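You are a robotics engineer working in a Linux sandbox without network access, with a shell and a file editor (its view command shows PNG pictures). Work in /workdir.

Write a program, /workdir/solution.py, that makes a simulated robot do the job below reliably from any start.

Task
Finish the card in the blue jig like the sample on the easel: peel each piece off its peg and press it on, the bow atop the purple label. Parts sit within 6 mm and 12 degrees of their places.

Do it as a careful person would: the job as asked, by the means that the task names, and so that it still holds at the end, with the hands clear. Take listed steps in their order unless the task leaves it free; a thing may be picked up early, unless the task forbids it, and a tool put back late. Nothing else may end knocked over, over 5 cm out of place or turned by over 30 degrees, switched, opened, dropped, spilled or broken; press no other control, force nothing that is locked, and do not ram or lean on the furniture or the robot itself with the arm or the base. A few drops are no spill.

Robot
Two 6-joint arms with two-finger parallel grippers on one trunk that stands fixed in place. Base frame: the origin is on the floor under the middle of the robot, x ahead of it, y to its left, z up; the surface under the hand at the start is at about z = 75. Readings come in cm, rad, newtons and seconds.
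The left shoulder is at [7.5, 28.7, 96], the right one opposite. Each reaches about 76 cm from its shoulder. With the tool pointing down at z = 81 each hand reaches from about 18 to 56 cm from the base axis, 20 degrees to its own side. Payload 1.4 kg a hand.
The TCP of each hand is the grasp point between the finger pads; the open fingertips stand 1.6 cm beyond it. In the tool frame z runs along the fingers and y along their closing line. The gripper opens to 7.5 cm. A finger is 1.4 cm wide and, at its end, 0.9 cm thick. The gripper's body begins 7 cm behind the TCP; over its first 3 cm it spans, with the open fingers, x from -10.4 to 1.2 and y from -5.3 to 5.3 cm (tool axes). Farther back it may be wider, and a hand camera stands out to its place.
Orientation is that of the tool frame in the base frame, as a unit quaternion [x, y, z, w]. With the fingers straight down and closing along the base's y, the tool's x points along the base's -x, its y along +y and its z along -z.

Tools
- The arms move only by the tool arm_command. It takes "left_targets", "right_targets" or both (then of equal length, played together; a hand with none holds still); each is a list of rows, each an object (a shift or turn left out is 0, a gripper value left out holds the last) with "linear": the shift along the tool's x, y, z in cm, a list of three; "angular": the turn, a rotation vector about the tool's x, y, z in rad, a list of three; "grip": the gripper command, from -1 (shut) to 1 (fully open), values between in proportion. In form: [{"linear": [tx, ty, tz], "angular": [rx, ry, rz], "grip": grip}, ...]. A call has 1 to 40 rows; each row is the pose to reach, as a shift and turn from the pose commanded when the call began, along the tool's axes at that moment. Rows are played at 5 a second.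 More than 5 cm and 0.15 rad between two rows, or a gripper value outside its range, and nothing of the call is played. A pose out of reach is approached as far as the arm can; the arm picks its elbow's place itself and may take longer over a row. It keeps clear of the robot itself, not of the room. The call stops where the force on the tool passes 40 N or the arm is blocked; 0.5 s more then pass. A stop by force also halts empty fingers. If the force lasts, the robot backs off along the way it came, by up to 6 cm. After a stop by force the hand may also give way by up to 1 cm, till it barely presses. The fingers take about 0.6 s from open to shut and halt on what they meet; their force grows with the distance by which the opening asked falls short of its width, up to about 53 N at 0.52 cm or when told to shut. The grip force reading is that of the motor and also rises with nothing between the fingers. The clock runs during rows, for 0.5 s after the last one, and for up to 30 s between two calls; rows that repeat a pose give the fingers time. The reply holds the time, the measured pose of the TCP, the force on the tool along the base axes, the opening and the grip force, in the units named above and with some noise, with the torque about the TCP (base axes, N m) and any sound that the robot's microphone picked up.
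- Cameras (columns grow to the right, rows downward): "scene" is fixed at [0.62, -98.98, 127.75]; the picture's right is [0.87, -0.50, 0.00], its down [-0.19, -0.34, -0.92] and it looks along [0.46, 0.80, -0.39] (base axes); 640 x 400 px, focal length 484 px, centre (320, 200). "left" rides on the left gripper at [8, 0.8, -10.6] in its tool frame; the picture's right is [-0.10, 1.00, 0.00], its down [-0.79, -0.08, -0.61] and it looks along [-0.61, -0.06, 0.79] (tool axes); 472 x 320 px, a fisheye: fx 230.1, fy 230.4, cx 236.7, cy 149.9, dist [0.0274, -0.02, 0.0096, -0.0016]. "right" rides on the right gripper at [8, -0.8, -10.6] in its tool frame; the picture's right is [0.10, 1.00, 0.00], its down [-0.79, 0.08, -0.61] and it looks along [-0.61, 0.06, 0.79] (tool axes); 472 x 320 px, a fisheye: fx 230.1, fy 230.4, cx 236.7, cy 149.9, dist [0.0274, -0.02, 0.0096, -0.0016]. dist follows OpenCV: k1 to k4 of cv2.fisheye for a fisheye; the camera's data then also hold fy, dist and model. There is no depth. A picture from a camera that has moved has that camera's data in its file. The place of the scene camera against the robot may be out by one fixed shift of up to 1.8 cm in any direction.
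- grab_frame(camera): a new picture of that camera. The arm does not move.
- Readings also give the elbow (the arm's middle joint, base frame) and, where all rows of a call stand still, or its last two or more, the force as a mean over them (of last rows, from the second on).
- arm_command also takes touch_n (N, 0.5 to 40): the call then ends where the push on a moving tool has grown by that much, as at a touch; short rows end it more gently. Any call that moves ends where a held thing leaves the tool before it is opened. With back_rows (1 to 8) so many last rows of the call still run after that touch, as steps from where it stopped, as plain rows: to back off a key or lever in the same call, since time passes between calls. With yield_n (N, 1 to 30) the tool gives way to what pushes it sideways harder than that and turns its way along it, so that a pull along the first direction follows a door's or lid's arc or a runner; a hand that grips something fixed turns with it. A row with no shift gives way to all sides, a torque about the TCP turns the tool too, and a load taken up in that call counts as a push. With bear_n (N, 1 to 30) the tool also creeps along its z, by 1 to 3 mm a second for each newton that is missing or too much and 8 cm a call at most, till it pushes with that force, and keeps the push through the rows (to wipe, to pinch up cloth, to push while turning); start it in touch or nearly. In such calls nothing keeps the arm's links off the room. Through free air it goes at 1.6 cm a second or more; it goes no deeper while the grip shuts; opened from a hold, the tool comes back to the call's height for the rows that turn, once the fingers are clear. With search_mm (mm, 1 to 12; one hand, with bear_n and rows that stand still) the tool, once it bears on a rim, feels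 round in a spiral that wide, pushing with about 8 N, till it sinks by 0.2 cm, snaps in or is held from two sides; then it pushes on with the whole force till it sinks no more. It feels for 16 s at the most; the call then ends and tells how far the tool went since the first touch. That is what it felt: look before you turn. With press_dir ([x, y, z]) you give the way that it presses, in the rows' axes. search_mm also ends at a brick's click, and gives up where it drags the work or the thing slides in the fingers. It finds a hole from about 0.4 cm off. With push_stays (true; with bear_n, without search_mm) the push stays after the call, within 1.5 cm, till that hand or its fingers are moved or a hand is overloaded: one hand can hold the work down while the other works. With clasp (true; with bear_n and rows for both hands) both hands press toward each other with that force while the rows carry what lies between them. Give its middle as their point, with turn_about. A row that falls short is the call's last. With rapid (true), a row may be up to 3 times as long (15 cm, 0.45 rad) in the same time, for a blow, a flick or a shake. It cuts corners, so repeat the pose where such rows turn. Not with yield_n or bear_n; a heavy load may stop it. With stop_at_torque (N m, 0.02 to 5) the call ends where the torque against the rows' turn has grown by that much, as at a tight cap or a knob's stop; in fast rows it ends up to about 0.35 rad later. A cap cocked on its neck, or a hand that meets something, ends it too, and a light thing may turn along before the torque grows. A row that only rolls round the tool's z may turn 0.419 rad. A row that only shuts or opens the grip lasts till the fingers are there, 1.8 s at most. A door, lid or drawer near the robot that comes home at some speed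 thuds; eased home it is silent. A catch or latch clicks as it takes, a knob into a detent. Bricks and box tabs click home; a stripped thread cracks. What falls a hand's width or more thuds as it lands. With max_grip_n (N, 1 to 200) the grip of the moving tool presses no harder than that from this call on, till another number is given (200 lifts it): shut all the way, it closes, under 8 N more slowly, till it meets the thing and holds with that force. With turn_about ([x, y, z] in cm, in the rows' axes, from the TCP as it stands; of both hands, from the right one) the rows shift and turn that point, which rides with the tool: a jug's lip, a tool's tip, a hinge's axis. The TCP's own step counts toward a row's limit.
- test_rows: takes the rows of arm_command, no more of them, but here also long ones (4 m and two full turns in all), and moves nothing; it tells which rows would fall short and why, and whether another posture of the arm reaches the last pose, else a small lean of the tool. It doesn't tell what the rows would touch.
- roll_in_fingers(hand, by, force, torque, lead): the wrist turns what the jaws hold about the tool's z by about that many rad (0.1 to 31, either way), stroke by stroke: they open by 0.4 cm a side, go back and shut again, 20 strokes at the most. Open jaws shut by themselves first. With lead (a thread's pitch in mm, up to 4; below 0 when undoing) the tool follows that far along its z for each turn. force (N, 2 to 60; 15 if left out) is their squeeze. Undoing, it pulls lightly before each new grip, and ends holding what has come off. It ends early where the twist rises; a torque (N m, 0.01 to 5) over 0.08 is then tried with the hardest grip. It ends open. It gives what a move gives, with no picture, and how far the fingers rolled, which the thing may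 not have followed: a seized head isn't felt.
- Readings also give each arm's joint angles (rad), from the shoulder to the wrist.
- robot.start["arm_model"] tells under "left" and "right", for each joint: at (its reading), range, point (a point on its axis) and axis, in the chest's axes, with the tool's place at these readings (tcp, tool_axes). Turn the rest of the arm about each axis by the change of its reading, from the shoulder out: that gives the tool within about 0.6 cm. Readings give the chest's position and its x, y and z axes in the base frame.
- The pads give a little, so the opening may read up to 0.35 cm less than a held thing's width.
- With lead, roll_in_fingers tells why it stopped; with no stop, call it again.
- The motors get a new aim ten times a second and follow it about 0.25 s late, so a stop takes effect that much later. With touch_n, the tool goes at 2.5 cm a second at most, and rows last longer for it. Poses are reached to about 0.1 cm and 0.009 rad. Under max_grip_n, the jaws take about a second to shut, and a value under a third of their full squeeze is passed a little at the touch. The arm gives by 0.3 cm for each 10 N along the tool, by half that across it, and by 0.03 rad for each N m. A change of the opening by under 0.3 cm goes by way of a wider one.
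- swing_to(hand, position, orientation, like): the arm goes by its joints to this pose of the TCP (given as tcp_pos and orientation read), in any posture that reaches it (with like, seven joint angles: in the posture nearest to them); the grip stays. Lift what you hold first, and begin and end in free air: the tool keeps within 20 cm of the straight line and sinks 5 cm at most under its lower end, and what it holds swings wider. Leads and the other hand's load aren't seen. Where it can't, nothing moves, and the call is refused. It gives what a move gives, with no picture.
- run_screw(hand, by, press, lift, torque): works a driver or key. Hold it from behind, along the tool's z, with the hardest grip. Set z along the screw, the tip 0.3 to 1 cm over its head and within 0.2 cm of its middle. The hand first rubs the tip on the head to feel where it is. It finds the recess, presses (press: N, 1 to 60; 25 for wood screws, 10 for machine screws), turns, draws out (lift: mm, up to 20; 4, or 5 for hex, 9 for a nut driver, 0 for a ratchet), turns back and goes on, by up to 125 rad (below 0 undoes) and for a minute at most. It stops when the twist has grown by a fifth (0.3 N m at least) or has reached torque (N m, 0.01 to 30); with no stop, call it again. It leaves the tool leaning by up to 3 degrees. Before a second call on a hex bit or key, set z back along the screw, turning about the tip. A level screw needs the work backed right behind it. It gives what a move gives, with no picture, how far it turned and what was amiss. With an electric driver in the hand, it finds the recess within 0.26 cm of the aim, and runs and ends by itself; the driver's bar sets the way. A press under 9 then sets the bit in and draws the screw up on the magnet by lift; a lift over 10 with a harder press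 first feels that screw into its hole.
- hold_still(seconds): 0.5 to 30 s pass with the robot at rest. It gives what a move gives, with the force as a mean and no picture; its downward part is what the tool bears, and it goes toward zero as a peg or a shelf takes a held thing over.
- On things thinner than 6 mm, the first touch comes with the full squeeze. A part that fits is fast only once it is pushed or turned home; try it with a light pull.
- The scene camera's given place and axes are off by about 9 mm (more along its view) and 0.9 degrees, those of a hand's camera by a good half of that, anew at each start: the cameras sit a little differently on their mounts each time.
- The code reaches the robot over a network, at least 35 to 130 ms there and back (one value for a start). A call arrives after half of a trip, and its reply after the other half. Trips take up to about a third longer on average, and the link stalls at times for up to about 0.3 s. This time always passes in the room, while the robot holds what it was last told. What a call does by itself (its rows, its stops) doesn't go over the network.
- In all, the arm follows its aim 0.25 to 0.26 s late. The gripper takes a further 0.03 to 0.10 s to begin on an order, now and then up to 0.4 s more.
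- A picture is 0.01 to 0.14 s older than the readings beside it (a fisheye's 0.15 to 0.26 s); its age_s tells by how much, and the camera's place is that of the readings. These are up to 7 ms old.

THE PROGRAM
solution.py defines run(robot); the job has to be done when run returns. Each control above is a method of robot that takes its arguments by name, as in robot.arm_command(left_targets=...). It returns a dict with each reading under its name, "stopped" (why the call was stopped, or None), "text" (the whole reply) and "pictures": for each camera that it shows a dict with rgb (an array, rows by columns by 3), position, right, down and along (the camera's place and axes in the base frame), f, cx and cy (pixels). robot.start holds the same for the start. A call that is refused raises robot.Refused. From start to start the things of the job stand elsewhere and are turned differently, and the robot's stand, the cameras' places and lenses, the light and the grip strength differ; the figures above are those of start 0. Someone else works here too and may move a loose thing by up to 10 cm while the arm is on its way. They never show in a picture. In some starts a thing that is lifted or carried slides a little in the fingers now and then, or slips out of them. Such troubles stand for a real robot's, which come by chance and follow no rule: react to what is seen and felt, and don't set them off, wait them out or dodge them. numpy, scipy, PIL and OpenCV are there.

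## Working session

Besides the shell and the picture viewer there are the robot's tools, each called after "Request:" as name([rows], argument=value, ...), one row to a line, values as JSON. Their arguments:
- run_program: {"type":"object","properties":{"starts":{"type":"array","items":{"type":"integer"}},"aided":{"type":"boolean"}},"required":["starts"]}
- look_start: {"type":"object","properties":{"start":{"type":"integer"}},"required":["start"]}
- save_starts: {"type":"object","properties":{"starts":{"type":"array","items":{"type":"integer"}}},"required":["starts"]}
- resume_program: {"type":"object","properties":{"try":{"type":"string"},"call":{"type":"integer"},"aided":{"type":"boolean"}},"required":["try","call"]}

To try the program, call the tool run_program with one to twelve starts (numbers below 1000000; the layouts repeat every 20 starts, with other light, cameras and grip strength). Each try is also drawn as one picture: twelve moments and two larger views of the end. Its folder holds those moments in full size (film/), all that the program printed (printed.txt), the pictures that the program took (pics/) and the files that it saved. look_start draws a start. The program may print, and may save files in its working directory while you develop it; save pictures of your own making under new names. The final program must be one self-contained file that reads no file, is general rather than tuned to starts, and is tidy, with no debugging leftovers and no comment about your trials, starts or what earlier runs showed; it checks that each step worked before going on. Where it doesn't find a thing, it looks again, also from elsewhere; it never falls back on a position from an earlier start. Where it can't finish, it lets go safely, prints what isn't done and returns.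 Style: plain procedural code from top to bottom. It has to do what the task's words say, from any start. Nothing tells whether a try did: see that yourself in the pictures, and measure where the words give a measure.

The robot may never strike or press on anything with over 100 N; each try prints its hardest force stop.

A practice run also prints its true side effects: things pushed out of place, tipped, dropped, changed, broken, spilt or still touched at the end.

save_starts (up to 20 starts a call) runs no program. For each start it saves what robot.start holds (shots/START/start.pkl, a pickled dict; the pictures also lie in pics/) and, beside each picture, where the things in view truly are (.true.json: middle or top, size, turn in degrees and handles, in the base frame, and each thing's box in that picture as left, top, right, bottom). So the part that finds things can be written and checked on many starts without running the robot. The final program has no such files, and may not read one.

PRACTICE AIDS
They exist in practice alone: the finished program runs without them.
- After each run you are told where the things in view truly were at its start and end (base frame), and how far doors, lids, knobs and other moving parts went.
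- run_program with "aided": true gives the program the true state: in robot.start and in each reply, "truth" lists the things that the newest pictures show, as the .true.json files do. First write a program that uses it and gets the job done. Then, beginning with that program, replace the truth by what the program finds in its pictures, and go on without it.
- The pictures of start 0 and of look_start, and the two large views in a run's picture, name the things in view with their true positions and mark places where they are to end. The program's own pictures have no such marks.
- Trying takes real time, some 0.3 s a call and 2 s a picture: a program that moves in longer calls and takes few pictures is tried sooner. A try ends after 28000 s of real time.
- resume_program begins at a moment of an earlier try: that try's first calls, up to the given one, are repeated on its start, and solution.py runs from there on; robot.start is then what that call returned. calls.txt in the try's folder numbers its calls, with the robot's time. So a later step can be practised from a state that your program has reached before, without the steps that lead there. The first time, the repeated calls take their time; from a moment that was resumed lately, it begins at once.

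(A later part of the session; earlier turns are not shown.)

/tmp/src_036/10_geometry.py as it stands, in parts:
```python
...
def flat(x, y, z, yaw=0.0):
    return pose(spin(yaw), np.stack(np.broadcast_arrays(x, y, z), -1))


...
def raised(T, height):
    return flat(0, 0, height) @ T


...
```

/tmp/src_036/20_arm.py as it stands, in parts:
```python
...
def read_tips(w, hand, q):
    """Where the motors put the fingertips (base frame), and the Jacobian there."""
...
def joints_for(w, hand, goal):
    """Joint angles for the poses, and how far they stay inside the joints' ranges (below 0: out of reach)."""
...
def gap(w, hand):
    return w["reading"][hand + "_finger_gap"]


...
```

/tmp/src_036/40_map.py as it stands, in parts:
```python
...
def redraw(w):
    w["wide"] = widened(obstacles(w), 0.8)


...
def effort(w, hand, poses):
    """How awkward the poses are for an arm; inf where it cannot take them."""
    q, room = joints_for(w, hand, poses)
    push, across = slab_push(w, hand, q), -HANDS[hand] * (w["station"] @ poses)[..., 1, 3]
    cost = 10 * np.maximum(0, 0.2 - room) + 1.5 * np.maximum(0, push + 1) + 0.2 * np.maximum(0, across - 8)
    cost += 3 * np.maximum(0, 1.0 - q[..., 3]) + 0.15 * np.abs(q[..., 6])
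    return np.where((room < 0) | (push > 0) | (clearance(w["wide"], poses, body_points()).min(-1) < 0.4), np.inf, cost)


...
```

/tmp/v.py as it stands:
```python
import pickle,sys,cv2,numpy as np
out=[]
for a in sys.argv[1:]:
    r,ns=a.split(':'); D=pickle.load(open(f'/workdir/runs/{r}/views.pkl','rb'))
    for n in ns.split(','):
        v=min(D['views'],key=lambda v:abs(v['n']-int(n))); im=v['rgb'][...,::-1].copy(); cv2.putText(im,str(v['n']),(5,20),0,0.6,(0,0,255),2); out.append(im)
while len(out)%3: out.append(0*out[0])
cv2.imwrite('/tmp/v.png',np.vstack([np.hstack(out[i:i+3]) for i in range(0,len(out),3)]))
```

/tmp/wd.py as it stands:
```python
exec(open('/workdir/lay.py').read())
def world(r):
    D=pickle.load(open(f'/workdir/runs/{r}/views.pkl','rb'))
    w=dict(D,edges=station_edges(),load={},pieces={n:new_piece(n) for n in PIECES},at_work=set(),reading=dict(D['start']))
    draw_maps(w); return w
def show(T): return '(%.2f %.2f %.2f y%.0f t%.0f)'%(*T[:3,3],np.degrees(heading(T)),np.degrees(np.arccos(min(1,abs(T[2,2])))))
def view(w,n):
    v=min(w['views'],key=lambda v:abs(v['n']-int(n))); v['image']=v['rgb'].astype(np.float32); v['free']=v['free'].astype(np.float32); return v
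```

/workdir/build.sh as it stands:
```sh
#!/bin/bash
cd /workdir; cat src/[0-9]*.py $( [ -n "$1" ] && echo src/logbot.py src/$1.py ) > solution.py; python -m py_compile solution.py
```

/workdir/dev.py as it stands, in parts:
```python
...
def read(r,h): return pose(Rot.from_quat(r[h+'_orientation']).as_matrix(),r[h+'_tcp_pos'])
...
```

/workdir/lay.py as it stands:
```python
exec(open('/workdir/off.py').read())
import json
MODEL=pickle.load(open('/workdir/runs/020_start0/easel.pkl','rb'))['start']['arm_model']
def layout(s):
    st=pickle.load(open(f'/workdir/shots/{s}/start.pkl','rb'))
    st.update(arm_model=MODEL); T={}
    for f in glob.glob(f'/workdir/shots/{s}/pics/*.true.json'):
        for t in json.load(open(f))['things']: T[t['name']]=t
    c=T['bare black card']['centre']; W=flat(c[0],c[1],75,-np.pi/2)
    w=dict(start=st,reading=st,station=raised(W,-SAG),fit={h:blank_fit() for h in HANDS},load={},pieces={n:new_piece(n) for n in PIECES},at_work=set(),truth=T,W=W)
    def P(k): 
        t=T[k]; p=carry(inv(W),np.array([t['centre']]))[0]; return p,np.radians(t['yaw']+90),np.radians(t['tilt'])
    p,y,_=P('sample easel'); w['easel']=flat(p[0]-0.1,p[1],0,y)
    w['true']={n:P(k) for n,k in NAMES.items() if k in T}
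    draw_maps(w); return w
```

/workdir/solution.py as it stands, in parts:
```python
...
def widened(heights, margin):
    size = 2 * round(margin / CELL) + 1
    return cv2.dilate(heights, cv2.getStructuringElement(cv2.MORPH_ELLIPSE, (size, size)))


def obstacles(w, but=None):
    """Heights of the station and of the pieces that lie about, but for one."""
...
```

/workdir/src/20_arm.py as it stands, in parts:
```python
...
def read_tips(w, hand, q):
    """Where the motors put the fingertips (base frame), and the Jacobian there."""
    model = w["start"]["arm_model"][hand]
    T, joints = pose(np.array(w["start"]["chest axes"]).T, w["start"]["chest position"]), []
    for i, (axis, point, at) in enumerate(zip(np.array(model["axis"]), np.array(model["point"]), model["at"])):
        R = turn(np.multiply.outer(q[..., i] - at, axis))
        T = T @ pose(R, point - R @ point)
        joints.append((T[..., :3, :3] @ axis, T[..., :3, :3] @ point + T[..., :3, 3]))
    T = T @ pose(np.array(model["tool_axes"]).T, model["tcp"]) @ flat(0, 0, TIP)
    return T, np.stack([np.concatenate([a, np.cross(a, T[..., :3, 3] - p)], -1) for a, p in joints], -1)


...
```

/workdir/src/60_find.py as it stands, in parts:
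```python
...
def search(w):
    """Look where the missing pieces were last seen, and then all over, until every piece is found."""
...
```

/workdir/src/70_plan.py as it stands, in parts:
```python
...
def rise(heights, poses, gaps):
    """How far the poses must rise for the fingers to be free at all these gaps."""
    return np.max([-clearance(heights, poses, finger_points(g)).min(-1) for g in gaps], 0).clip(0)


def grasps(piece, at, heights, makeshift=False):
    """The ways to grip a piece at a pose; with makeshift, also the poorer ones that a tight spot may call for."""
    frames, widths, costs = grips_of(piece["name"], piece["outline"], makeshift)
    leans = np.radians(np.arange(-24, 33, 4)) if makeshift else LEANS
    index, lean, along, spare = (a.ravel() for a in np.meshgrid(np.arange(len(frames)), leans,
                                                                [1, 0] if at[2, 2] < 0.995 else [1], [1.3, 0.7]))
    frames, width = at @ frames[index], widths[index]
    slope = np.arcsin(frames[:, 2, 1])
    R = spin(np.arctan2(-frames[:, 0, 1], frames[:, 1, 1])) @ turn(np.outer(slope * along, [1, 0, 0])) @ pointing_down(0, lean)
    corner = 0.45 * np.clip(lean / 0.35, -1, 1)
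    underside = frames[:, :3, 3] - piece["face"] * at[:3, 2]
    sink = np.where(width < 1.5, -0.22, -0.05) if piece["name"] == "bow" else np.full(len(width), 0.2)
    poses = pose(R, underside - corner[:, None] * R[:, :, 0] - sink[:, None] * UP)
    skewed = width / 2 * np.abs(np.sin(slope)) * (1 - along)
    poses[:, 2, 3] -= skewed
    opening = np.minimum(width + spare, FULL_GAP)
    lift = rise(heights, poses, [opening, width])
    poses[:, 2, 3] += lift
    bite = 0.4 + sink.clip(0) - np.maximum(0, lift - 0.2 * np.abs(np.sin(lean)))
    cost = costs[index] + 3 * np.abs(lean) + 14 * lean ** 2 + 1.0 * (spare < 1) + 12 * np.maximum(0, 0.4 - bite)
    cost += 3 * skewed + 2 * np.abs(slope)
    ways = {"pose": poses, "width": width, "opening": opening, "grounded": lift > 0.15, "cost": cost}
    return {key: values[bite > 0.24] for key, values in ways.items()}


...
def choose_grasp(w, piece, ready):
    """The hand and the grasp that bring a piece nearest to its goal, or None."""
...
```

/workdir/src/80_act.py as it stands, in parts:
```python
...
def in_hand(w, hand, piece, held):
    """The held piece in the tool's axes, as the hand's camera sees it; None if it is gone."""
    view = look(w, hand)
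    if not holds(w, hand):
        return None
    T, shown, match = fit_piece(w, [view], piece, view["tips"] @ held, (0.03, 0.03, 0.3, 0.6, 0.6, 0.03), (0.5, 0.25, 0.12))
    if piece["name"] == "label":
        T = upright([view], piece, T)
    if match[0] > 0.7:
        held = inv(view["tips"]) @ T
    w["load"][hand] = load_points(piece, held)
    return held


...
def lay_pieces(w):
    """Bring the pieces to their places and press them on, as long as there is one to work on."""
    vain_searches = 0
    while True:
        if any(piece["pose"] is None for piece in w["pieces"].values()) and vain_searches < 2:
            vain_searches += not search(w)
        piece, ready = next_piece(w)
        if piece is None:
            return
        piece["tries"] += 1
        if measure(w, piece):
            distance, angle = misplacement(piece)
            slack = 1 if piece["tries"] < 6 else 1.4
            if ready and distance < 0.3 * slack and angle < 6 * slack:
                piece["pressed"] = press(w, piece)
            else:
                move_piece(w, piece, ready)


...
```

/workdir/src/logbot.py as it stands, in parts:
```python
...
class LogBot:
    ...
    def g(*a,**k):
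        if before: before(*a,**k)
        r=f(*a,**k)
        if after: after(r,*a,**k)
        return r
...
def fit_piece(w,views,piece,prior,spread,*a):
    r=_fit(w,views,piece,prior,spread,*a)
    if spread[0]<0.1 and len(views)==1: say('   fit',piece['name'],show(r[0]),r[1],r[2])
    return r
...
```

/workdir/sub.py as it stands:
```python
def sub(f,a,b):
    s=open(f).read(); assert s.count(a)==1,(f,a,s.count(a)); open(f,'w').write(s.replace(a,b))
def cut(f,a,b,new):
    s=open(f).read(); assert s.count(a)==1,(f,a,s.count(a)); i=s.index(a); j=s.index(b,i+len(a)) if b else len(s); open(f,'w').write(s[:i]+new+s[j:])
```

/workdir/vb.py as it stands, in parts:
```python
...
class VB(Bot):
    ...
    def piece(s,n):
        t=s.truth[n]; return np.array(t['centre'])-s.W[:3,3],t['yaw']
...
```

```bash
cd /workdir && cat > /tmp/ih.py <<'E'
import re,glob,numpy as np
rows=[]
for f in sorted(glob.glob('runs/03[0-9]_*/log.txt')):
    L=open(f).read().split('\n')
    for i,l in enumerate(L):
        m=re.match(r'  held \((.*?)\) -> \((.*?)\) gap (\S+) at \((.*?)\) true\((.*?)\)',l)
        k=re.match(r'   fit (\w+) \((.*?)\) \[(.*?)\] \[(.*?)\]',L[i-1])
        if m and k:
            P=lambda s:np.array([float(x.lstrip('yt')) for x in s.split()])
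            fit,true,before,after,at=P(k[2]),P(m[5]),P(m[1]),P(m[2]),P(m[4])
            wrap=lambda a:(a+180)%360-180
            rows.append((k[1],float(m[3]),float(k[3]),float(k[4]),np.hypot(*(fit-true)[:2]),wrap(fit[3]-true[3]),wrap(at[3]+(after[3]-before[3])-true[3]),true[4],f[5:16],i))
for n in ['bow','bat','banner','pumpkin','label','moon']:
    R=[r for r in rows if r[0]==n]
    for lo,hi in [(-9,.6),(.6,.7),(.7,.75),(.75,.8),(.8,.85),(.85,.9),(.9,1.1)]:
      for g0,g1 in ([(0,1.5),(1.5,9)] if n=='bow' else [(0,9)]):
        S=np.array([r[4:7] for r in R if lo<=r[3]<hi and g0<=r[1]<g1 and r[7]<15])
        if len(S): print(n,'gap<%s'%g1,lo,hi,len(S),'pos med %.2f max %.2f'%(np.median(S[:,0]),S[:,0].max()),'yaw fit med %.0f max %.0f'%(np.median(abs(S[:,1])),abs(S[:,1]).max()),'prior med %.0f max %.0f'%(np.median(abs(S[:,2])),abs(S[:,2]).max()))
for r in rows:
    if r[0]=='bow' and r[1]<1.5: print(r[1:4],'%.2f %.0f %.0f'%r[4:7],r[7:])
E
python /tmp/ih.py; python /tmp/v.py 037_start11:405,411,442 037_start18:375,381,406
```

```text
bow gap<1.5 -9 0.6 2 pos med 0.39 max 0.46 yaw fit med 18 max 22 prior med 10 max 13
bow gap<1.5 0.6 0.7 1 pos med 0.46 max 0.46 yaw fit med 13 max 13 prior med 13 max 13
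bow gap<9 0.6 0.7 3 pos med 1.07 max 1.27 yaw fit med 21 max 25 prior med 32 max 32
bow gap<1.5 0.7 0.75 1 pos med 0.19 max 0.19 yaw fit med 7 max 7 prior med 6 max 6
bow gap<9 0.7 0.75 6 pos med 0.25 max 0.51 yaw fit med 2 max 6 prior med 2 max 13
bow gap<1.5 0.75 0.8 3 pos med 0.19 max 0.20 yaw fit med 7 max 10 prior med 7 max 16
bow gap<9 0.75 0.8 8 pos med 0.20 max 0.72 yaw fit med 2 max 13 prior med 3 max 13
bow gap<1.5 0.8 0.85 5 pos med 0.09 max 0.16 yaw fit med 3 max 9 prior med 4 max 9
bow gap<9 0.8 0.85 13 pos med 0.14 max 0.27 yaw fit med 1 max 2 prior med 1 max 3
bow gap<1.5 0.85 0.9 4 pos med 0.11 max 0.12 yaw fit med 2 max 3 prior med 2 max 2
bow gap<9 0.85 0.9 30 pos med 0.15 max 0.52 yaw fit med 1 max 8 prior med 1 max 4
bow gap<1.5 0.9 1.1 7 pos med 0.13 max 0.23 yaw fit med 5 max 8 prior med 4 max 9
bow gap<9 0.9 1.1 21 pos med 0.11 max 0.29 yaw fit med 1 max 4 prior med 1 max 3
bat gap<9 -9 0.6 1 pos med 0.35 max 0.35 yaw fit med 1 max 1 prior med 1 max 1
bat gap<9 0.6 0.7 1 pos med 0.16 max 0.16 yaw fit med 1 max 1 prior med 0 max 0
bat gap<9 0.7 0.75 3 pos med 0.17 max 0.25 yaw fit med 1 max 7 prior med 0 max 1
bat gap<9 0.75 0.8 11 pos med 0.13 max 0.24 yaw fit med 1 max 2 prior med 1 max 4
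bat gap<9 0.8 0.85 10 pos med 0.09 max 0.12 yaw fit med 0 max 2 prior med 0 max 7
bat gap<9 0.85 0.9 23 pos med 0.06 max 0.15 yaw fit med 0 max 1 prior med 1 max 9
bat gap<9 0.9 1.1 17 pos med 0.08 max 0.16 yaw fit med 0 max 2 prior med 0 max 3
banner gap<9 0.6 0.7 3 pos med 0.10 max 0.20 yaw fit med 1 max 1 prior med 1 max 1
banner gap<9 0.7 0.75 3 pos med 0.13 max 0.19 yaw fit med 0 max 1 prior med 0 max 0
banner gap<9 0.75 0.8 4 pos med 0.09 max 0.15 yaw fit med 2 max 2 prior med 1 max 1
banner gap<9 0.8 0.85 4 pos med 0.09 max 0.33 yaw fit med 0 max 2 prior med 0 max 1
banner gap<9 0.85 0.9 1 pos med 0.39 max 0.39 yaw fit med 2 max 2 prior med 2 max 2
banner gap<9 0.9 1.1 61 pos med 0.07 max 0.22 yaw fit med 0 max 1 prior med 0 max 7
pumpkin gap<9 0.85 0.9 2 pos med 0.06 max 0.07 yaw fit med 0 max 1 prior med 1 max 2
pumpkin gap<9 0.9 1.1 93 pos med 0.04 max 0.16 yaw fit med 0 max 3 prior med 0 max 14
label gap<9 -9 0.6 4 pos med 0.08 max 0.25 yaw fit med 1 max 4 prior med 1 max 4
label gap<9 0.8 0.85 1 pos med 0.22 max 0.22 yaw fit med 0 max 0 prior med 0 max 0
label gap<9 0.85 0.9 5 pos med 0.28 max 0.46 yaw fit med 2 max 11 prior med 1 max 10
label gap<9 0.9 1.1 80 pos med 0.07 max 0.28 yaw fit med 1 max 121 prior med 1 max 121
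moon gap<9 0.75 0.8 3 pos med 0.26 max 0.31 yaw fit med 154 max 154 prior med 154 max 154
moon gap<9 0.8 0.85 4 pos med 0.18 max 0.24 yaw fit med 116 max 154 prior med 116 max 154
moon gap<9 0.85 0.9 15 pos med 0.07 max 0.16 yaw fit med 122 max 175 prior med 122 max 175
moon gap<9 0.9 1.1 43 pos med 0.07 max 0.38 yaw fit med 116 max 179 prior med 116 max 179
(1.2, 0.62, 0.78) 0.08 2 16 (np.float64(8.0), '033_start19', 703)
(1.2, 0.63, 0.85) 0.12 -2 2 (np.float64(11.0), '033_start19', 709)
(1.2, 0.62, 0.84) 0.09 0 -3 (np.float64(11.0), '033_start19', 713)
(0.74, 0.52, 0.91) 0.22 12 -3 (np.float64(18.0), '035_start10', 408)
(0.72, 0.58, 0.62) 0.46 13 13 (np.float64(8.0), '035_start10', 414)
(0.72, 0.64, 0.54) 0.46 22 13 (np.float64(7.0), '035_start10', 418)
(0.75, 0.48, 0.94) 0.13 -1 -3 (np.float64(1.0), '035_start7/', 445)
(0.75, 0.47, 0.86) 0.10 -2 -1 (np.float64(1.0), '035_start7/', 451)
(0.75, 0.48, 0.84) 0.04 3 -3 (np.float64(1.0), '035_start7/', 455)
(0.86, 0.6, 0.9) 0.14 7 4 (np.float64(5.0), '037_start11', 487)
(0.75, 0.66, 0.72) 0.19 7 6 (np.float64(4.0), '037_start11', 493)
(0.75, 0.68, 0.79) 0.20 7 6 (np.float64(4.0), '037_start11', 497)
(0.69, 0.6, 0.88) 0.11 3 -1 (np.float64(1.0), '037_start15', 554)
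(0.69, 0.58, 0.8) 0.07 -2 4 (np.float64(2.0), '037_start15', 560)
(0.69, 0.59, 0.87) 0.12 3 -2 (np.float64(2.0), '037_start15', 564)
(0.77, 0.43, 0.92) 0.23 6 4 (np.float64(2.0), '037_start16', 517)
(0.76, 0.52, 0.8) 0.13 9 6 (np.float64(1.0), '037_start16', 524)
(0.76, 0.51, 0.81) 0.16 8 9 (np.float64(1.0), '037_start16', 528)
(0.75, 0.62, 0.9) 0.19 8 3 (np.float64(3.0), '037_start18', 460)
(0.75, 0.64, 0.53) 0.31 15 7 (np.float64(2.0), '037_start18', 466)
(0.75, 0.65, 0.78) 0.19 10 7 (np.float64(2.0), '037_start18', 470)
(0.75, 0.5, 0.93) 0.04 -4 -9 (np.float64(1.0), '037_start2/', 371)
(0.74, 0.5, 0.93) 0.12 -5 -4 (np.float64(0.0), '037_start2/', 377)
(0.74, 0.51, 0.94) 0.12 -5 -6 (np.float64(1.0), '037_start2/', 381)
```

View /tmp/v.png

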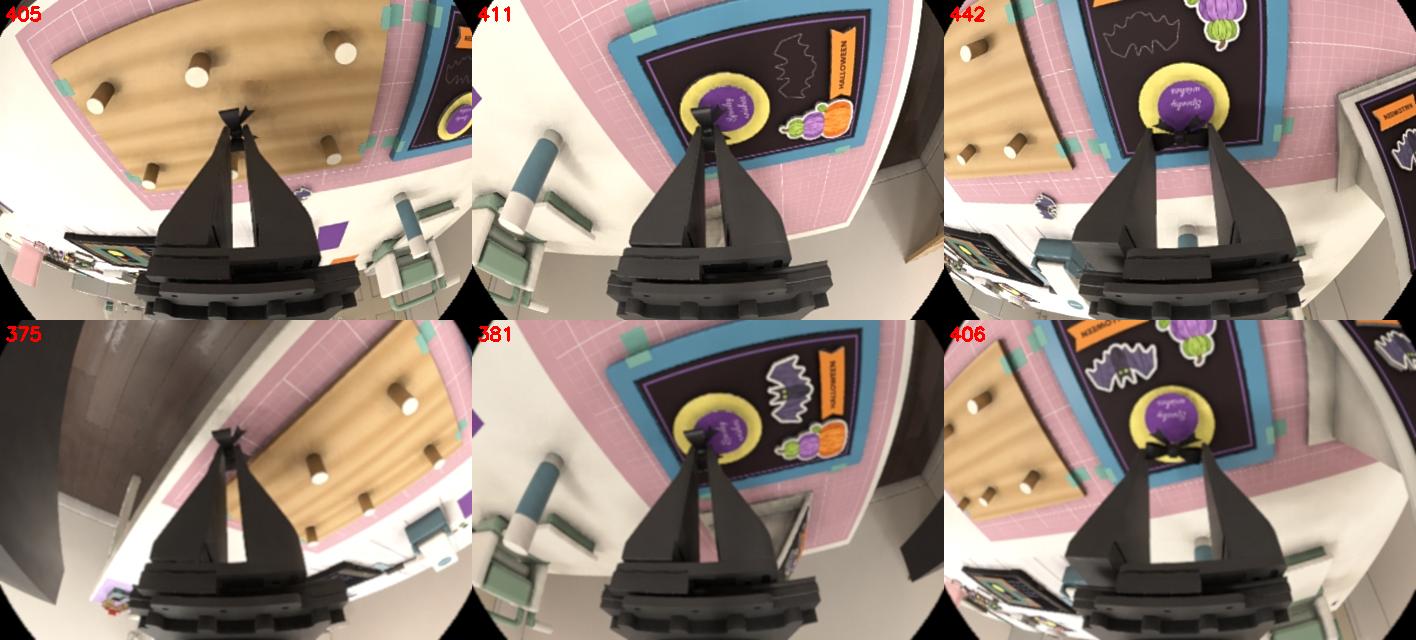

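```bash
cd /workdir && cat > /tmp/ih2.py <<'E'
import re,glob,numpy as np
P=lambda s:np.array([float(x.lstrip('yt')) for x in s.split()])
wrap=lambda a:(a+180)%360-180
for f in sorted(glob.glob('runs/03[3-9]_*/log.txt')):
    L=open(f).read().split('\n'); on=False
    for i,l in enumerate(L):
        if l.startswith('MEASURE'): on=l.startswith('MEASURE bow'); last=l
        if not on: continue
        if l.startswith('GRASP'):
            on=' w 1.0' in l or ' w 0.' in l or ' w 1.' in l
            if on: print(f[5:17],last[8:90],'\n   ',l[10:])
        if l.startswith('   look'): tool=P(re.search(r'\((.*?)\)',l)[1])
        if l.startswith('  hover'): print('   ',l)
        m=re.match(r'  held \((.*?)\) -> \((.*?)\) gap (\S+) at \((.*?)\) true\((.*?)\)',l)
        if m:
            t=P(m[5]); a=np.radians(tool[3]); d=t[:2]-tool[:2]
            print('      held',m[1],'->',m[2],'| true held x %.2f y %.2f yaw %.0f'%(d@[np.cos(a),np.sin(a)],-d@[-np.sin(a),np.cos(a)],wrap(tool[3]-t[3])),m[3])
E
python /tmp/ih2.py
```

```text
035_start10/ bow try 1 True (23.58 8.81 0.56 y-139 t15) true(23.7 8.8 0.8 y-139 t17) miss 23.59 
    ready True right cost 4.8 final 1 fall 0.00 w 0.8/2.1 lean 9 (23.94 8.69 0.68 y-135 t15)
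      hover (24.13 8.81 0.65 y-135 t15) (23.77 8.94 0.53 y-139 t15) true(23.7 8.8 0.8 y-139 t17)
      held 0.24 0.62 -0.06 y-0 t20 -> 0.31 0.49 -0.09 y-15 t20 | true held x 0.34 y 0.27 yaw 1 0.74
      held 0.31 0.49 -0.09 y-15 t20 -> 0.31 0.49 -0.09 y-15 t20 | true held x 0.53 y 0.32 yaw -1 0.72
      held 0.31 0.49 -0.09 y-15 t20 -> 0.31 0.49 -0.09 y-15 t20 | true held x 0.61 y 0.25 yaw -1 0.72
035_start7/l bow try 1 True (15.17 -9.58 0.28 y136 t0) true(15.3 -9.5 0.4 y135 t0) miss 19.90 1 
    ready True left cost 2.8 final 1 fall 0.00 w 0.8/2.1 lean -9 (15.12 -9.95 0.26 y-44 t10)
      hover (15.15 -10.00 0.26 y-46 t10) (15.21 -9.64 0.28 y134 t0) true(15.3 -9.5 0.4 y135 t0)
      held -0.25 -0.21 0.14 y180 t10 -> -0.30 -0.25 0.14 y178 t10 | true held x -0.30 y -0.38 yaw 177 0.75
      held -0.30 -0.25 0.14 y178 t10 -> -0.29 -0.30 0.14 y179 t10 | true held x -0.23 y -0.22 yaw 177 0.75
      held -0.29 -0.30 0.14 y179 t10 -> -0.25 -0.19 0.15 y173 t10 | true held x -0.25 y -0.21 yaw 176 0.75
037_start11/ bow try 1 True (20.62 -0.49 0.88 y-92 t0) true(20.6 -0.5 1.0 y-93 t0) miss 20.54 9 
    ready True left cost 3.9 final 1 fall 0.00 w 1.0/2.3 lean 9 (20.96 -0.32 0.86 y-99 t10)
      hover (20.97 -0.33 0.86 y-97 t10) (20.63 -0.51 0.88 y-90 t0) true(20.6 -0.5 1.0 y-93 t0)
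      held 0.25 0.27 -0.19 y-7 t10 -> 0.33 0.39 -0.21 y-10 t10 | true held x 0.34 y 0.25 yaw -3 0.86
      held 0.33 0.39 -0.21 y-10 t10 -> 0.55 0.38 -0.24 y-11 t10 | true held x 0.41 y 0.30 yaw -4 0.75
      held 0.55 0.38 -0.24 y-11 t10 -> 0.60 0.42 -0.25 y-12 t10 | true held x 0.45 y 0.32 yaw -5 0.75
037_start15/ bow try 1 True (22.21 -9.58 0.28 y-138 t0) true(22.2 -9.5 0.4 y-139 t0) miss 25.51 
    ready True left cost 4.8 final 1 fall 0.00 w 0.8/2.1 lean 19 (22.72 -9.52 0.39 y-138 t20)
      hover (22.66 -9.51 0.39 y-136 t20) (22.15 -9.59 0.28 y-136 t0) true(22.2 -9.5 0.4 y-139 t0)
      held 0.55 0.28 -0.02 y0 t20 -> 0.59 0.28 -0.03 y-4 t19 | true held x 0.49 y 0.36 yaw 0 0.69
      held 0.59 0.28 -0.03 y-4 t19 -> 0.50 0.22 -0.00 y2 t19 | true held x 0.53 y 0.24 yaw 0 0.69
      held 0.50 0.22 -0.00 y2 t19 -> 0.65 0.26 -0.05 y-3 t19 | true held x 0.51 y 0.30 yaw 1 0.69
037_start16/ bow try 1 True (22.64 -11.00 0.28 y159 t0) true(22.7 -10.9 0.4 y160 t0) miss 26.65 
    ready True left cost 1.2 final 1 fall 0.00 w 0.8/2.1 lean 0 (22.53 -11.28 0.22 y159 t0)
      hover (22.59 -11.19 0.22 y161 t0) (22.69 -10.91 0.28 y161 t0) true(22.7 -10.9 0.4 y160 t0)
      held -0.06 0.08 0.01 y-0 t0 -> -0.19 0.43 0.02 y-2 t0 | true held x -0.24 y 0.21 yaw 4 0.77
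      held -0.19 0.43 0.02 y-2 t0 -> -0.27 0.45 0.02 y-5 t1 | true held x -0.26 y 0.32 yaw 4 0.76
      held -0.27 0.45 0.02 y-5 t1 -> -0.29 0.43 0.02 y-4 t1 | true held x -0.26 y 0.28 yaw 4 0.76
037_start18/ bow try 1 True (23.93 -10.50 0.28 y-135 t0) true(24.0 -10.4 0.4 y-135 t0) miss 27. 
    ready True left cost 2.6 final 1 fall 0.00 w 1.0/2.3 lean 9 (24.29 -10.61 0.26 y-142 t10)
      hover (24.27 -10.63 0.26 y-139 t10) (23.90 -10.54 0.28 y-132 t0) true(24.0 -10.4 0.4 y-135 t0)
      held 0.33 0.40 -0.16 y-7 t10 -> 0.45 0.40 -0.18 y-12 t10 | true held x 0.32 y 0.28 yaw -4 0.75
      held 0.45 0.40 -0.18 y-12 t10 -> 0.45 0.40 -0.18 y-12 t10 | true held x 0.48 y 0.19 yaw -5 0.75
      held 0.45 0.40 -0.18 y-12 t10 -> 0.50 0.41 -0.19 y-15 t10 | true held x 0.48 y 0.23 yaw -5 0.75
037_start2/l bow try 1 True (15.50 -6.84 0.88 y110 t0) true(15.5 -6.7 1.0 y112 t0) miss 18.38 1 
    ready True left cost 6.3 final 1 fall 0.00 w 1.2/2.5 lean 10 (15.09 -6.85 1.04 y-56 t10)
      hover (15.11 -6.95 1.04 y-56 t10) (15.52 -6.94 0.88 y110 t0) true(15.5 -6.7 1.0 y112 t0)
      held 0.38 0.18 -0.08 y-166 t10 -> 0.27 -0.28 -0.05 y-171 t10 | true held x 0.25 y -0.32 yaw -175 0.75
      held 0.27 -0.28 -0.05 y-171 t10 -> 0.27 -0.35 -0.04 y-170 t10 | true held x 0.33 y -0.25 yaw -175 0.74
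      held 0.27 -0.35 -0.04 y-170 t10 -> 0.28 -0.30 -0.05 y-171 t10 | true held x 0.27 y -0.18 yaw -175 0.74
```

```bash
cd /workdir && cat > /tmp/q.py <<'E'
exec(open('/tmp/wd.py').read())
w=world('037_start11')
for n in (36,39,66,69,476,480):
    v=view(w,n); T,J=read_tips(w,v['hand'],v['q']); print(v['n'],v['hand'],v['q'].round(2),np.linalg.svd(J[:,[0,1,3,4,5,6]]*np.repeat([20,1],3)[:,None])[1].round(1),T[:3,3].round(1))
print(np.array(w['start']['arm_model']['left']['range']))
E
python /tmp/q.py; sed -n 68,75p runs/037_start11/calls.txt | cut -c1-250; sed -n '/MEASURE bat try 4/,/PICK bat ok/p' runs/037_start11/log.txt | cut -c1-140; python /tmp/v.py 037_start11:66,69,479
```

```text
36 right [ 0.34  1.08  0.    0.92  0.75  1.23 -0.76] [79.8 63.8 27.6 20.5 14.9  3.9] [58.5 -8.  78.8]
39 right [ 0.34  1.1   0.    0.93  0.71  1.23 -0.75] [80.5 64.  27.3 20.4 14.9  3.9] [58.7 -7.9 77.6]
66 left [0.51 1.28 0.   0.53 0.75 1.51 0.04] [84.  69.3 24.8 21.5 15.1  1.8] [60.1 -1.8 79.6]
69 left [0.51 1.35 0.   0.46 0.75 1.51 0.04] [84.8 69.7 24.4 21.5 15.2  1.4] [60.4 -2.2 77.9]
477 left [0.52 1.2  0.   0.72 0.61 1.57 0.15] [85.1 69.5 24.4 21.5 15.   2.9] [60.2 -1.9 79.8]
480 left [0.53 1.22 0.   0.75 0.56 1.58 0.15] [85.8 69.3 24.1 21.5 15.   3.2] [59.9 -2.  77.8]
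[[-2.58  3.02]
 [-1.54  2.06]
 [ 0.    0.  ]
 [ 0.03  3.05]
 [-1.54  1.54]
 [ 0.03  3.11]
 [-2.06  2.06]]
68 162.5 s hold_still
69 162.6 s grab_frame
70 164.2 s arm_command
71 166.0 s arm_command
72 168.0 s arm_command
73 169.2 s arm_command
74 174.0 s arm_command
75 175.1 s hold_still
MEASURE bat try 4 True (17.03 13.23 0.40 y59 t0) true(17.2 13.2 0.2 y59 t0) miss 21.31 59 #472
GRASP bat ready True left cost 12.0 final 1 fall 0.40 w 2.9/4.2 lean 31 (17.15 13.60 0.42 y-114 t32)
    #473 r n36 [ 13.84  43.89 -16.22] -> (53.52 -14.01 22.57 y-90 t0) F [ 0  0 -1] gap 7.5 0.1  
    #474 l n24 [-23.35 -40.34  21.44] -> (17.20 13.76 3.87 y-114 t33) F [-7  4  0] gap 7.49 0.0  
    #475 l n2 [] max_g=200 -> (17.11 13.64 3.72 y-114 t32) F [-9  5  0] gap 4.19 0.1  
   look #477 l agree 140/63 (16.97 13.69 3.79 y-114 t32) rest [ 0.23  0.18 -0.28  0.07  0.16  0.07]
   fit bat (17.01 13.24 0.40 y59 t0) [1.] [0.94]
    #478 l n5 [ 1.09 -0.03  1.53] -> (17.11 13.40 1.84 y-114 t32) F [-3  2  1] gap 4.19 0.1  
   look #480 l agree 145/68 (17.15 13.50 1.85 y-114 t32) rest [ 0.13 -0.15 -0.13  0.16  0.12  0.08]
   fit bat (17.08 13.27 0.40 y59 t0) [1.] [0.91]
    #481 l n3 [0.23 0.07 0.6 ] -> (17.20 13.64 1.11 y-113 t32) F [-4  2  0] gap 4.19 0.1  
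  hover (17.19 13.63 0.42 y-114 t32) (17.08 13.27 0.40 y59 t0) true(17.2 13.2 0.2 y59 t0)
    #482 l n5 [0.46 0.08 0.64] -> (17.19 13.69 0.45 y-114 t32) F [ 6 -4  2] gap 4.19 0.1  
    #483 l n3 [ 0.22 -0.    0.21] -> (17.19 13.69 0.34 y-114 t32) F [10 -4  4] gap 4.18 0.0  
  touch -0.08
    #484 l n2 [-0.07 -0.01 -0.11] -> (17.20 13.65 0.30 y-114 t32) F [ 8 -5  5] gap 4.21 0.0  
    #485 l n2 [-0.09 -0.01 -0.13] -> (17.22 13.68 0.44 y-114 t32) F [-1  0  2] gap 4.21 0.0  
    #486 l n2 [] max_g=7.5 -> (17.35 13.68 0.44 y-114 t32) F [ 5 -3  1] gap 2.79 5.9  
    #487 l n7 [-1.26 -0.19 -1.79] -> (17.23 13.73 2.42 y-114 t32) F [ 4 -3 -1] gap 2.79 5.6  
   look #489 l agree 149/64 (17.30 13.54 2.27 y-114 t32) rest [ 0.15  0.27 -0.4  -0.02  0.05 -0.07]
   fit bat (17.09 13.15 2.24 y60 t0) [0.9] [0.84]
  held (0.43 0.08 -0.23 y-172 t32) -> (0.39 0.03 -0.21 y-173 t32) gap 2.79 at (17.09 13.15 2.24 y60 t0) true(17.2 13.1 2.1 y60 t1)
PICK bat ok #489
```

View /tmp/v.png

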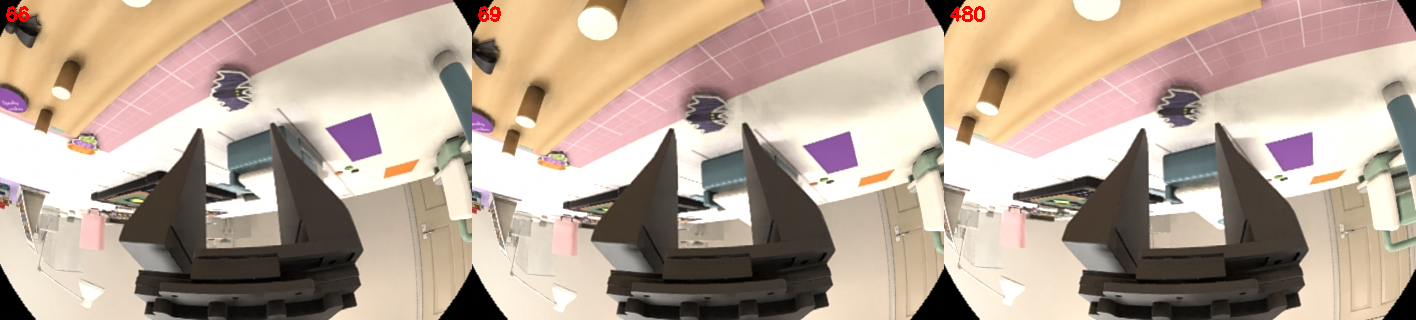

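```bash
cd /workdir && rm -rf /tmp/src_037 && cp -r src /tmp/src_037 && cat > /tmp/p.py <<'E'
from sub import sub
sub('src/40_map.py',"cost += 3 * np.maximum(0, 1.0 - q[..., 3]) + 0.15 * np.abs(q[..., 6])","cost += 3 * np.maximum(0, 1.0 - q[..., 3]) + 15 * np.maximum(0, 0.7 - q[..., 3]) + 0.15 * np.abs(q[..., 6])")
sub('src/70_plan.py',"np.arange(-24, 33, 4)","np.arange(-24, 37, 4)")
sub('src/70_plan.py',"""    cost += 3 * skewed + 2 * np.abs(slope)
""","""    ledge = rise(heights, raised(poses, -0.25), [width]) - rise(heights, raised(poses, -0.25), [opening])
    cost += 3 * skewed + 2 * np.abs(slope) + 12 * ledge.clip(0)
""")
sub('src/80_act.py',"""    T, shown, match = fit_piece(w, [view], piece, view["tips"] @ held, (0.03, 0.03, 0.3, 0.6, 0.6, 0.03), (0.5, 0.25, 0.12))
""","""    squared = piece["name"] == "bow" and gap(w, hand) < 1.5
    if squared:
        held = held @ flat(0, 0, 0, np.arctan(-held[1, 0] / held[1, 1]))
    spread = (0.03, 0.03, 0.003 if squared else 0.3, 0.6, 0.6, 0.03)
    T, shown, match = fit_piece(w, [view], piece, view["tips"] @ held, spread, (0.5, 0.25, 0.12))
""")
sub('src/80_act.py','''"""The held piece in the tool's axes, as the hand's camera sees it; None if it is gone."""''','''"""The held piece in the tool's axes, as the hand's camera sees it; None if it is gone.

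    A bow that is held by its knot lies square to the pads."""''')
sub('src/80_act.py','''slack = 1 if piece["tries"] < 6 else 1.4''','''slack = 1.4 if piece["tries"] >= 6 or piece["name"] == "bow" else 1''')
E
PYTHONPATH=. python /tmp/p.py && ./build.sh dev && cat lay.py | head -30 && cat > /tmp/t.py <<'E'
exec(open('/tmp/wd.py').read())
w=world('037_start11')
for n in ['bat','banner','pumpkin','moon','label']:
    p=w['pieces'][n]; p['pose']=p['goal'].copy(); p['pressed']=True
p=w['pieces']['bow']
for P in [flat(0.29,4.03,1.88,-0.2),flat(0.9,3.5,1.88,0.2),flat(0.56,4.4,1.88,0)]:
    p['pose']=P; redraw(w); g=choose_grasp(w,p,True); print(g['hand'],g['cost'],g['width'],show(g['pose']))
p['pose']=None
for n,P in [('label',flat(0.1,3.2,1.6,0)),('bat',flat(17.03,13.23,0.4,1.03)),('bat',flat(2.4,-1.6,1.2,0.1)),('banner',flat(2.3,-5.2,1.2,0.1))]:
    p=w['pieces'][n]; p['pose']=P; redraw(w); g=choose_grasp(w,p,True); print(n,g['hand'],g['cost'],g['width'],show(g['pose']),joints_for(w,g['hand'],g['pose'])[0].round(2)); p['pose']=p['goal'].copy()
E
python /tmp/t.py
```

```text
exec(open('/workdir/off.py').read())
import json
MODEL=pickle.load(open('/workdir/runs/020_start0/easel.pkl','rb'))['start']['arm_model']
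def layout(s):
    st=pickle.load(open(f'/workdir/shots/{s}/start.pkl','rb'))
    st.update(arm_model=MODEL); T={}
    for f in glob.glob(f'/workdir/shots/{s}/pics/*.true.json'):
        for t in json.load(open(f))['things']: T[t['name']]=t
    c=T['bare black card']['centre']; W=flat(c[0],c[1],75,-np.pi/2)
    w=dict(start=st,reading=st,station=raised(W,-SAG),fit={h:blank_fit() for h in HANDS},load={},pieces={n:new_piece(n) for n in PIECES},at_work=set(),truth=T,W=W)
    def P(k): 
        t=T[k]; p=carry(inv(W),np.array([t['centre']]))[0]; return p,np.radians(t['yaw']+90),np.radians(t['tilt'])
    p,y,_=P('sample easel'); w['easel']=flat(p[0]-0.1,p[1],0,y)
    w['true']={n:P(k) for n,k in NAMES.items() if k in T}
    draw_maps(w); return w
left 1.065989120814442 3.5026197261559 (0.34 4.33 1.65 y-108 t0)
left 0.2671312709919531 3.4000000000000004 (0.84 3.79 1.65 y-79 t0)
left 0.5674901618576367 3.4000000000000004 (0.56 4.70 1.65 y-90 t0)
label left 0.5092469478152802 3.5695437657773583 (0.10 3.20 1.24 y-105 t0) [0.29 1.05 0.   1.05 0.99 1.51 0.09]
bat left 10.803499257301462 2.809999942779541 (17.22 13.57 0.39 y-121 t30) [0.51 1.3  0.   0.63 0.64 1.5  0.03]
bat left 5.351471004499899 4.724519908988478 (2.45 -1.48 0.96 y-91 t10) [0.38 0.73 0.   1.64 0.56 1.57 0.41]
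banner left 6.254669072054433 5.196676345496702 (2.37 -5.41 0.96 y-70 t10) [0.3  0.87 0.   1.46 0.9  1.4  0.7 ]
```

```bash
cd /workdir && cat off.py | head; grep -n ledge solution.py; cat > /tmp/t.py <<'E'
exec(open('/tmp/wd.py').read())
w=world('037_start11')
for n in ['bat','banner','pumpkin','moon','label']:
    p=w['pieces'][n]; p['pose']=p['goal'].copy(); p['pressed']=True
p=w['pieces']['bow']
p['pose']=flat(0.9,3.5,1.88,0.2); redraw(w); g=choose_grasp(w,p,True)
H=widened(obstacles(w,p),0.15)
print(rise(H,raised(g['pose'],-0.25),[g['width']]),rise(H,raised(g['pose'],-0.25),[g['opening']]),g['opening'])
E
python /tmp/t.py
```

```text
import sys,time,pickle,glob; sys.path.insert(0,'/workdir')
import dev
exec(''.join(open(f).read() for f in sorted(glob.glob('/workdir/src/[0-9]*.py'))))
np.set_printoptions(precision=2,suppress=True,linewidth=200)
NAMES={'moon':'moon sticker','label':'round label sticker','pumpkin':'pumpkin sticker','bat':'bat sticker','banner':'banner sticker','bow':'ribbon bow'}
def load(f):
    D=pickle.load(open(f,'rb'))
    w=dict(D,easel=None,edges=station_edges(),load={},pieces={n:new_piece(n) for n in PIECES},at_work=set(),reading=D['start'])
    for v in D['views']:
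        v['image']=v['rgb'].astype(np.float32); v['free']=v['free'].astype(np.float32)
1091:    ledge = rise(heights, raised(poses, -0.25), [width]) - rise(heights, raised(poses, -0.25), [opening])
1092:    cost += 3 * skewed + 2 * np.abs(slope) + 12 * ledge.clip(0)
0.24000002384185803 0.24000002384185803 4.7
```

```bash
cd /workdir && cat > /tmp/p.py <<'E'
from sub import sub
sub('src/70_plan.py',"rise(heights, raised(poses, -0.25), [opening])","rise(heights, raised(poses, -0.25), [opening + 1])")
E
PYTHONPATH=. python /tmp/p.py && ./build.sh dev && cat > /tmp/t.py <<'E'
exec(open('/tmp/wd.py').read())
for r in ['037_start11','037_start9','037_start2']:
  w=world(r)
  for n in ['bat','banner','pumpkin','moon','label']:
    p=w['pieces'][n]; p['pose']=p['goal'].copy(); p['pressed']=True
  p=w['pieces']['bow']
  for P in [flat(0.29,4.03,1.88,-0.2),flat(0.9,3.5,1.88,0.2),flat(0.56,4.4,1.88,0)]:
    p['pose']=P; redraw(w); g=choose_grasp(w,p,True); print(g['hand'],g['cost'],g['width'],show(g['pose']))
  p['pose']=None
  for n,P in [('label',flat(0.1,3.2,1.6,0)),('bat',flat(2.4,-1.6,1.2,0.1)),('banner',flat(2.3,-5.2,1.2,0.1)),('pumpkin',flat(-2.3,-3.2,1.2,0.1))]:
    p=w['pieces'][n]; p['pose']=P; redraw(w); g=choose_grasp(w,p,True); print(n,g['hand'],g['cost'],g['width'],g['opening'],show(g['pose']),joints_for(w,g['hand'],g['pose'])[0].round(2)); p['pose']=p['goal'].copy()
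E
python /tmp/t.py
```

```text
left 1.1659179259930066 0.7938461538461538 (0.35 4.32 1.82 y169 t0)
left 1.1059895095446597 0.7938461538461538 (0.84 3.79 1.82 y-169 t0)
left 0.5674901618576367 3.4000000000000004 (0.56 4.70 1.65 y-90 t0)
label left 0.5092469478152802 3.5695437657773583 4.869543765777358 (0.10 3.20 1.24 y-105 t0) [0.29 1.05 0.   1.05 0.99 1.51 0.09]
bat left 5.351471004499899 4.724519908988478 5.424519908988478 (2.45 -1.48 0.96 y-91 t10) [0.38 0.73 0.   1.64 0.56 1.57 0.41]
banner left 6.254669072054433 5.196676345496702 6.496676345496702 (2.37 -5.41 0.96 y-70 t10) [0.3  0.87 0.   1.46 0.9  1.4  0.7 ]
pumpkin left 1.9696910068125884 5.793372101296529 7.093372101296529 (-2.09 -3.15 0.84 y-167 t0) [ 0.39  0.72  0.    1.69  0.68  1.51 -0.9 ]
left 1.094748651653646 0.7938461538461538 (0.35 4.32 1.82 y169 t0)
left 1.0361682535444643 0.7938461538461538 (0.84 3.79 1.82 y-169 t0)
left 0.15795760542832424 3.4000000000000004 (0.56 4.70 1.65 y-90 t0)
label left 0.501216171874215 3.569543816954284 4.869543816954284 (0.10 3.20 1.24 y-120 t0) [0.56 0.71 0.   1.7  0.79 1.55 0.06]
bat left 5.431275190597112 4.724519908988478 5.424519908988478 (2.45 -1.48 0.96 y-91 t10) [0.67 0.51 0.   2.06 0.5  1.65 0.67]
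banner left 6.326909716930159 5.196676345496702 6.496676345496702 (2.37 -5.41 0.96 y-70 t10) [0.58 0.6  0.   1.98 0.73 1.4  0.94]
pumpkin left 1.8829869030992878 5.793372101296529 7.093372101296529 (-2.09 -3.15 0.84 y-167 t0) [ 0.71  0.5   0.    2.1   0.6   1.55 -0.61]
left 2.1747285697762524 0.7938461538461538 (0.13 4.36 1.86 y169 t10)
left 1.7578621199125557 0.9960612905023085 (0.80 3.80 1.82 y-162 t0)
left 0.012845534397140358 3.4000000000000004 (0.56 4.70 1.65 y-90 t0)
label left 0.4924149261617916 3.5999999046325684 4.899999904632568 (0.10 3.20 1.24 y-90 t0) [0.12 0.68 0.   1.76 0.73 1.57 0.04]
bat left 5.262531071220971 4.724519908988478 5.424519908988478 (2.45 -1.48 0.96 y-91 t10) [0.22 0.43 0.   2.19 0.38 1.6  0.11]
banner left 6.161396576069283 5.196676345496702 6.496676345496702 (2.37 -5.41 0.96 y-70 t10) [0.13 0.57 0.   2.02 0.73 1.49 0.39]
pumpkin left 2.0623854318414794 5.793372101296529 7.093372101296529 (-2.09 -3.15 0.84 y-167 t0) [ 0.22  0.42  0.    2.23  0.51  1.57 -1.2 ]
```

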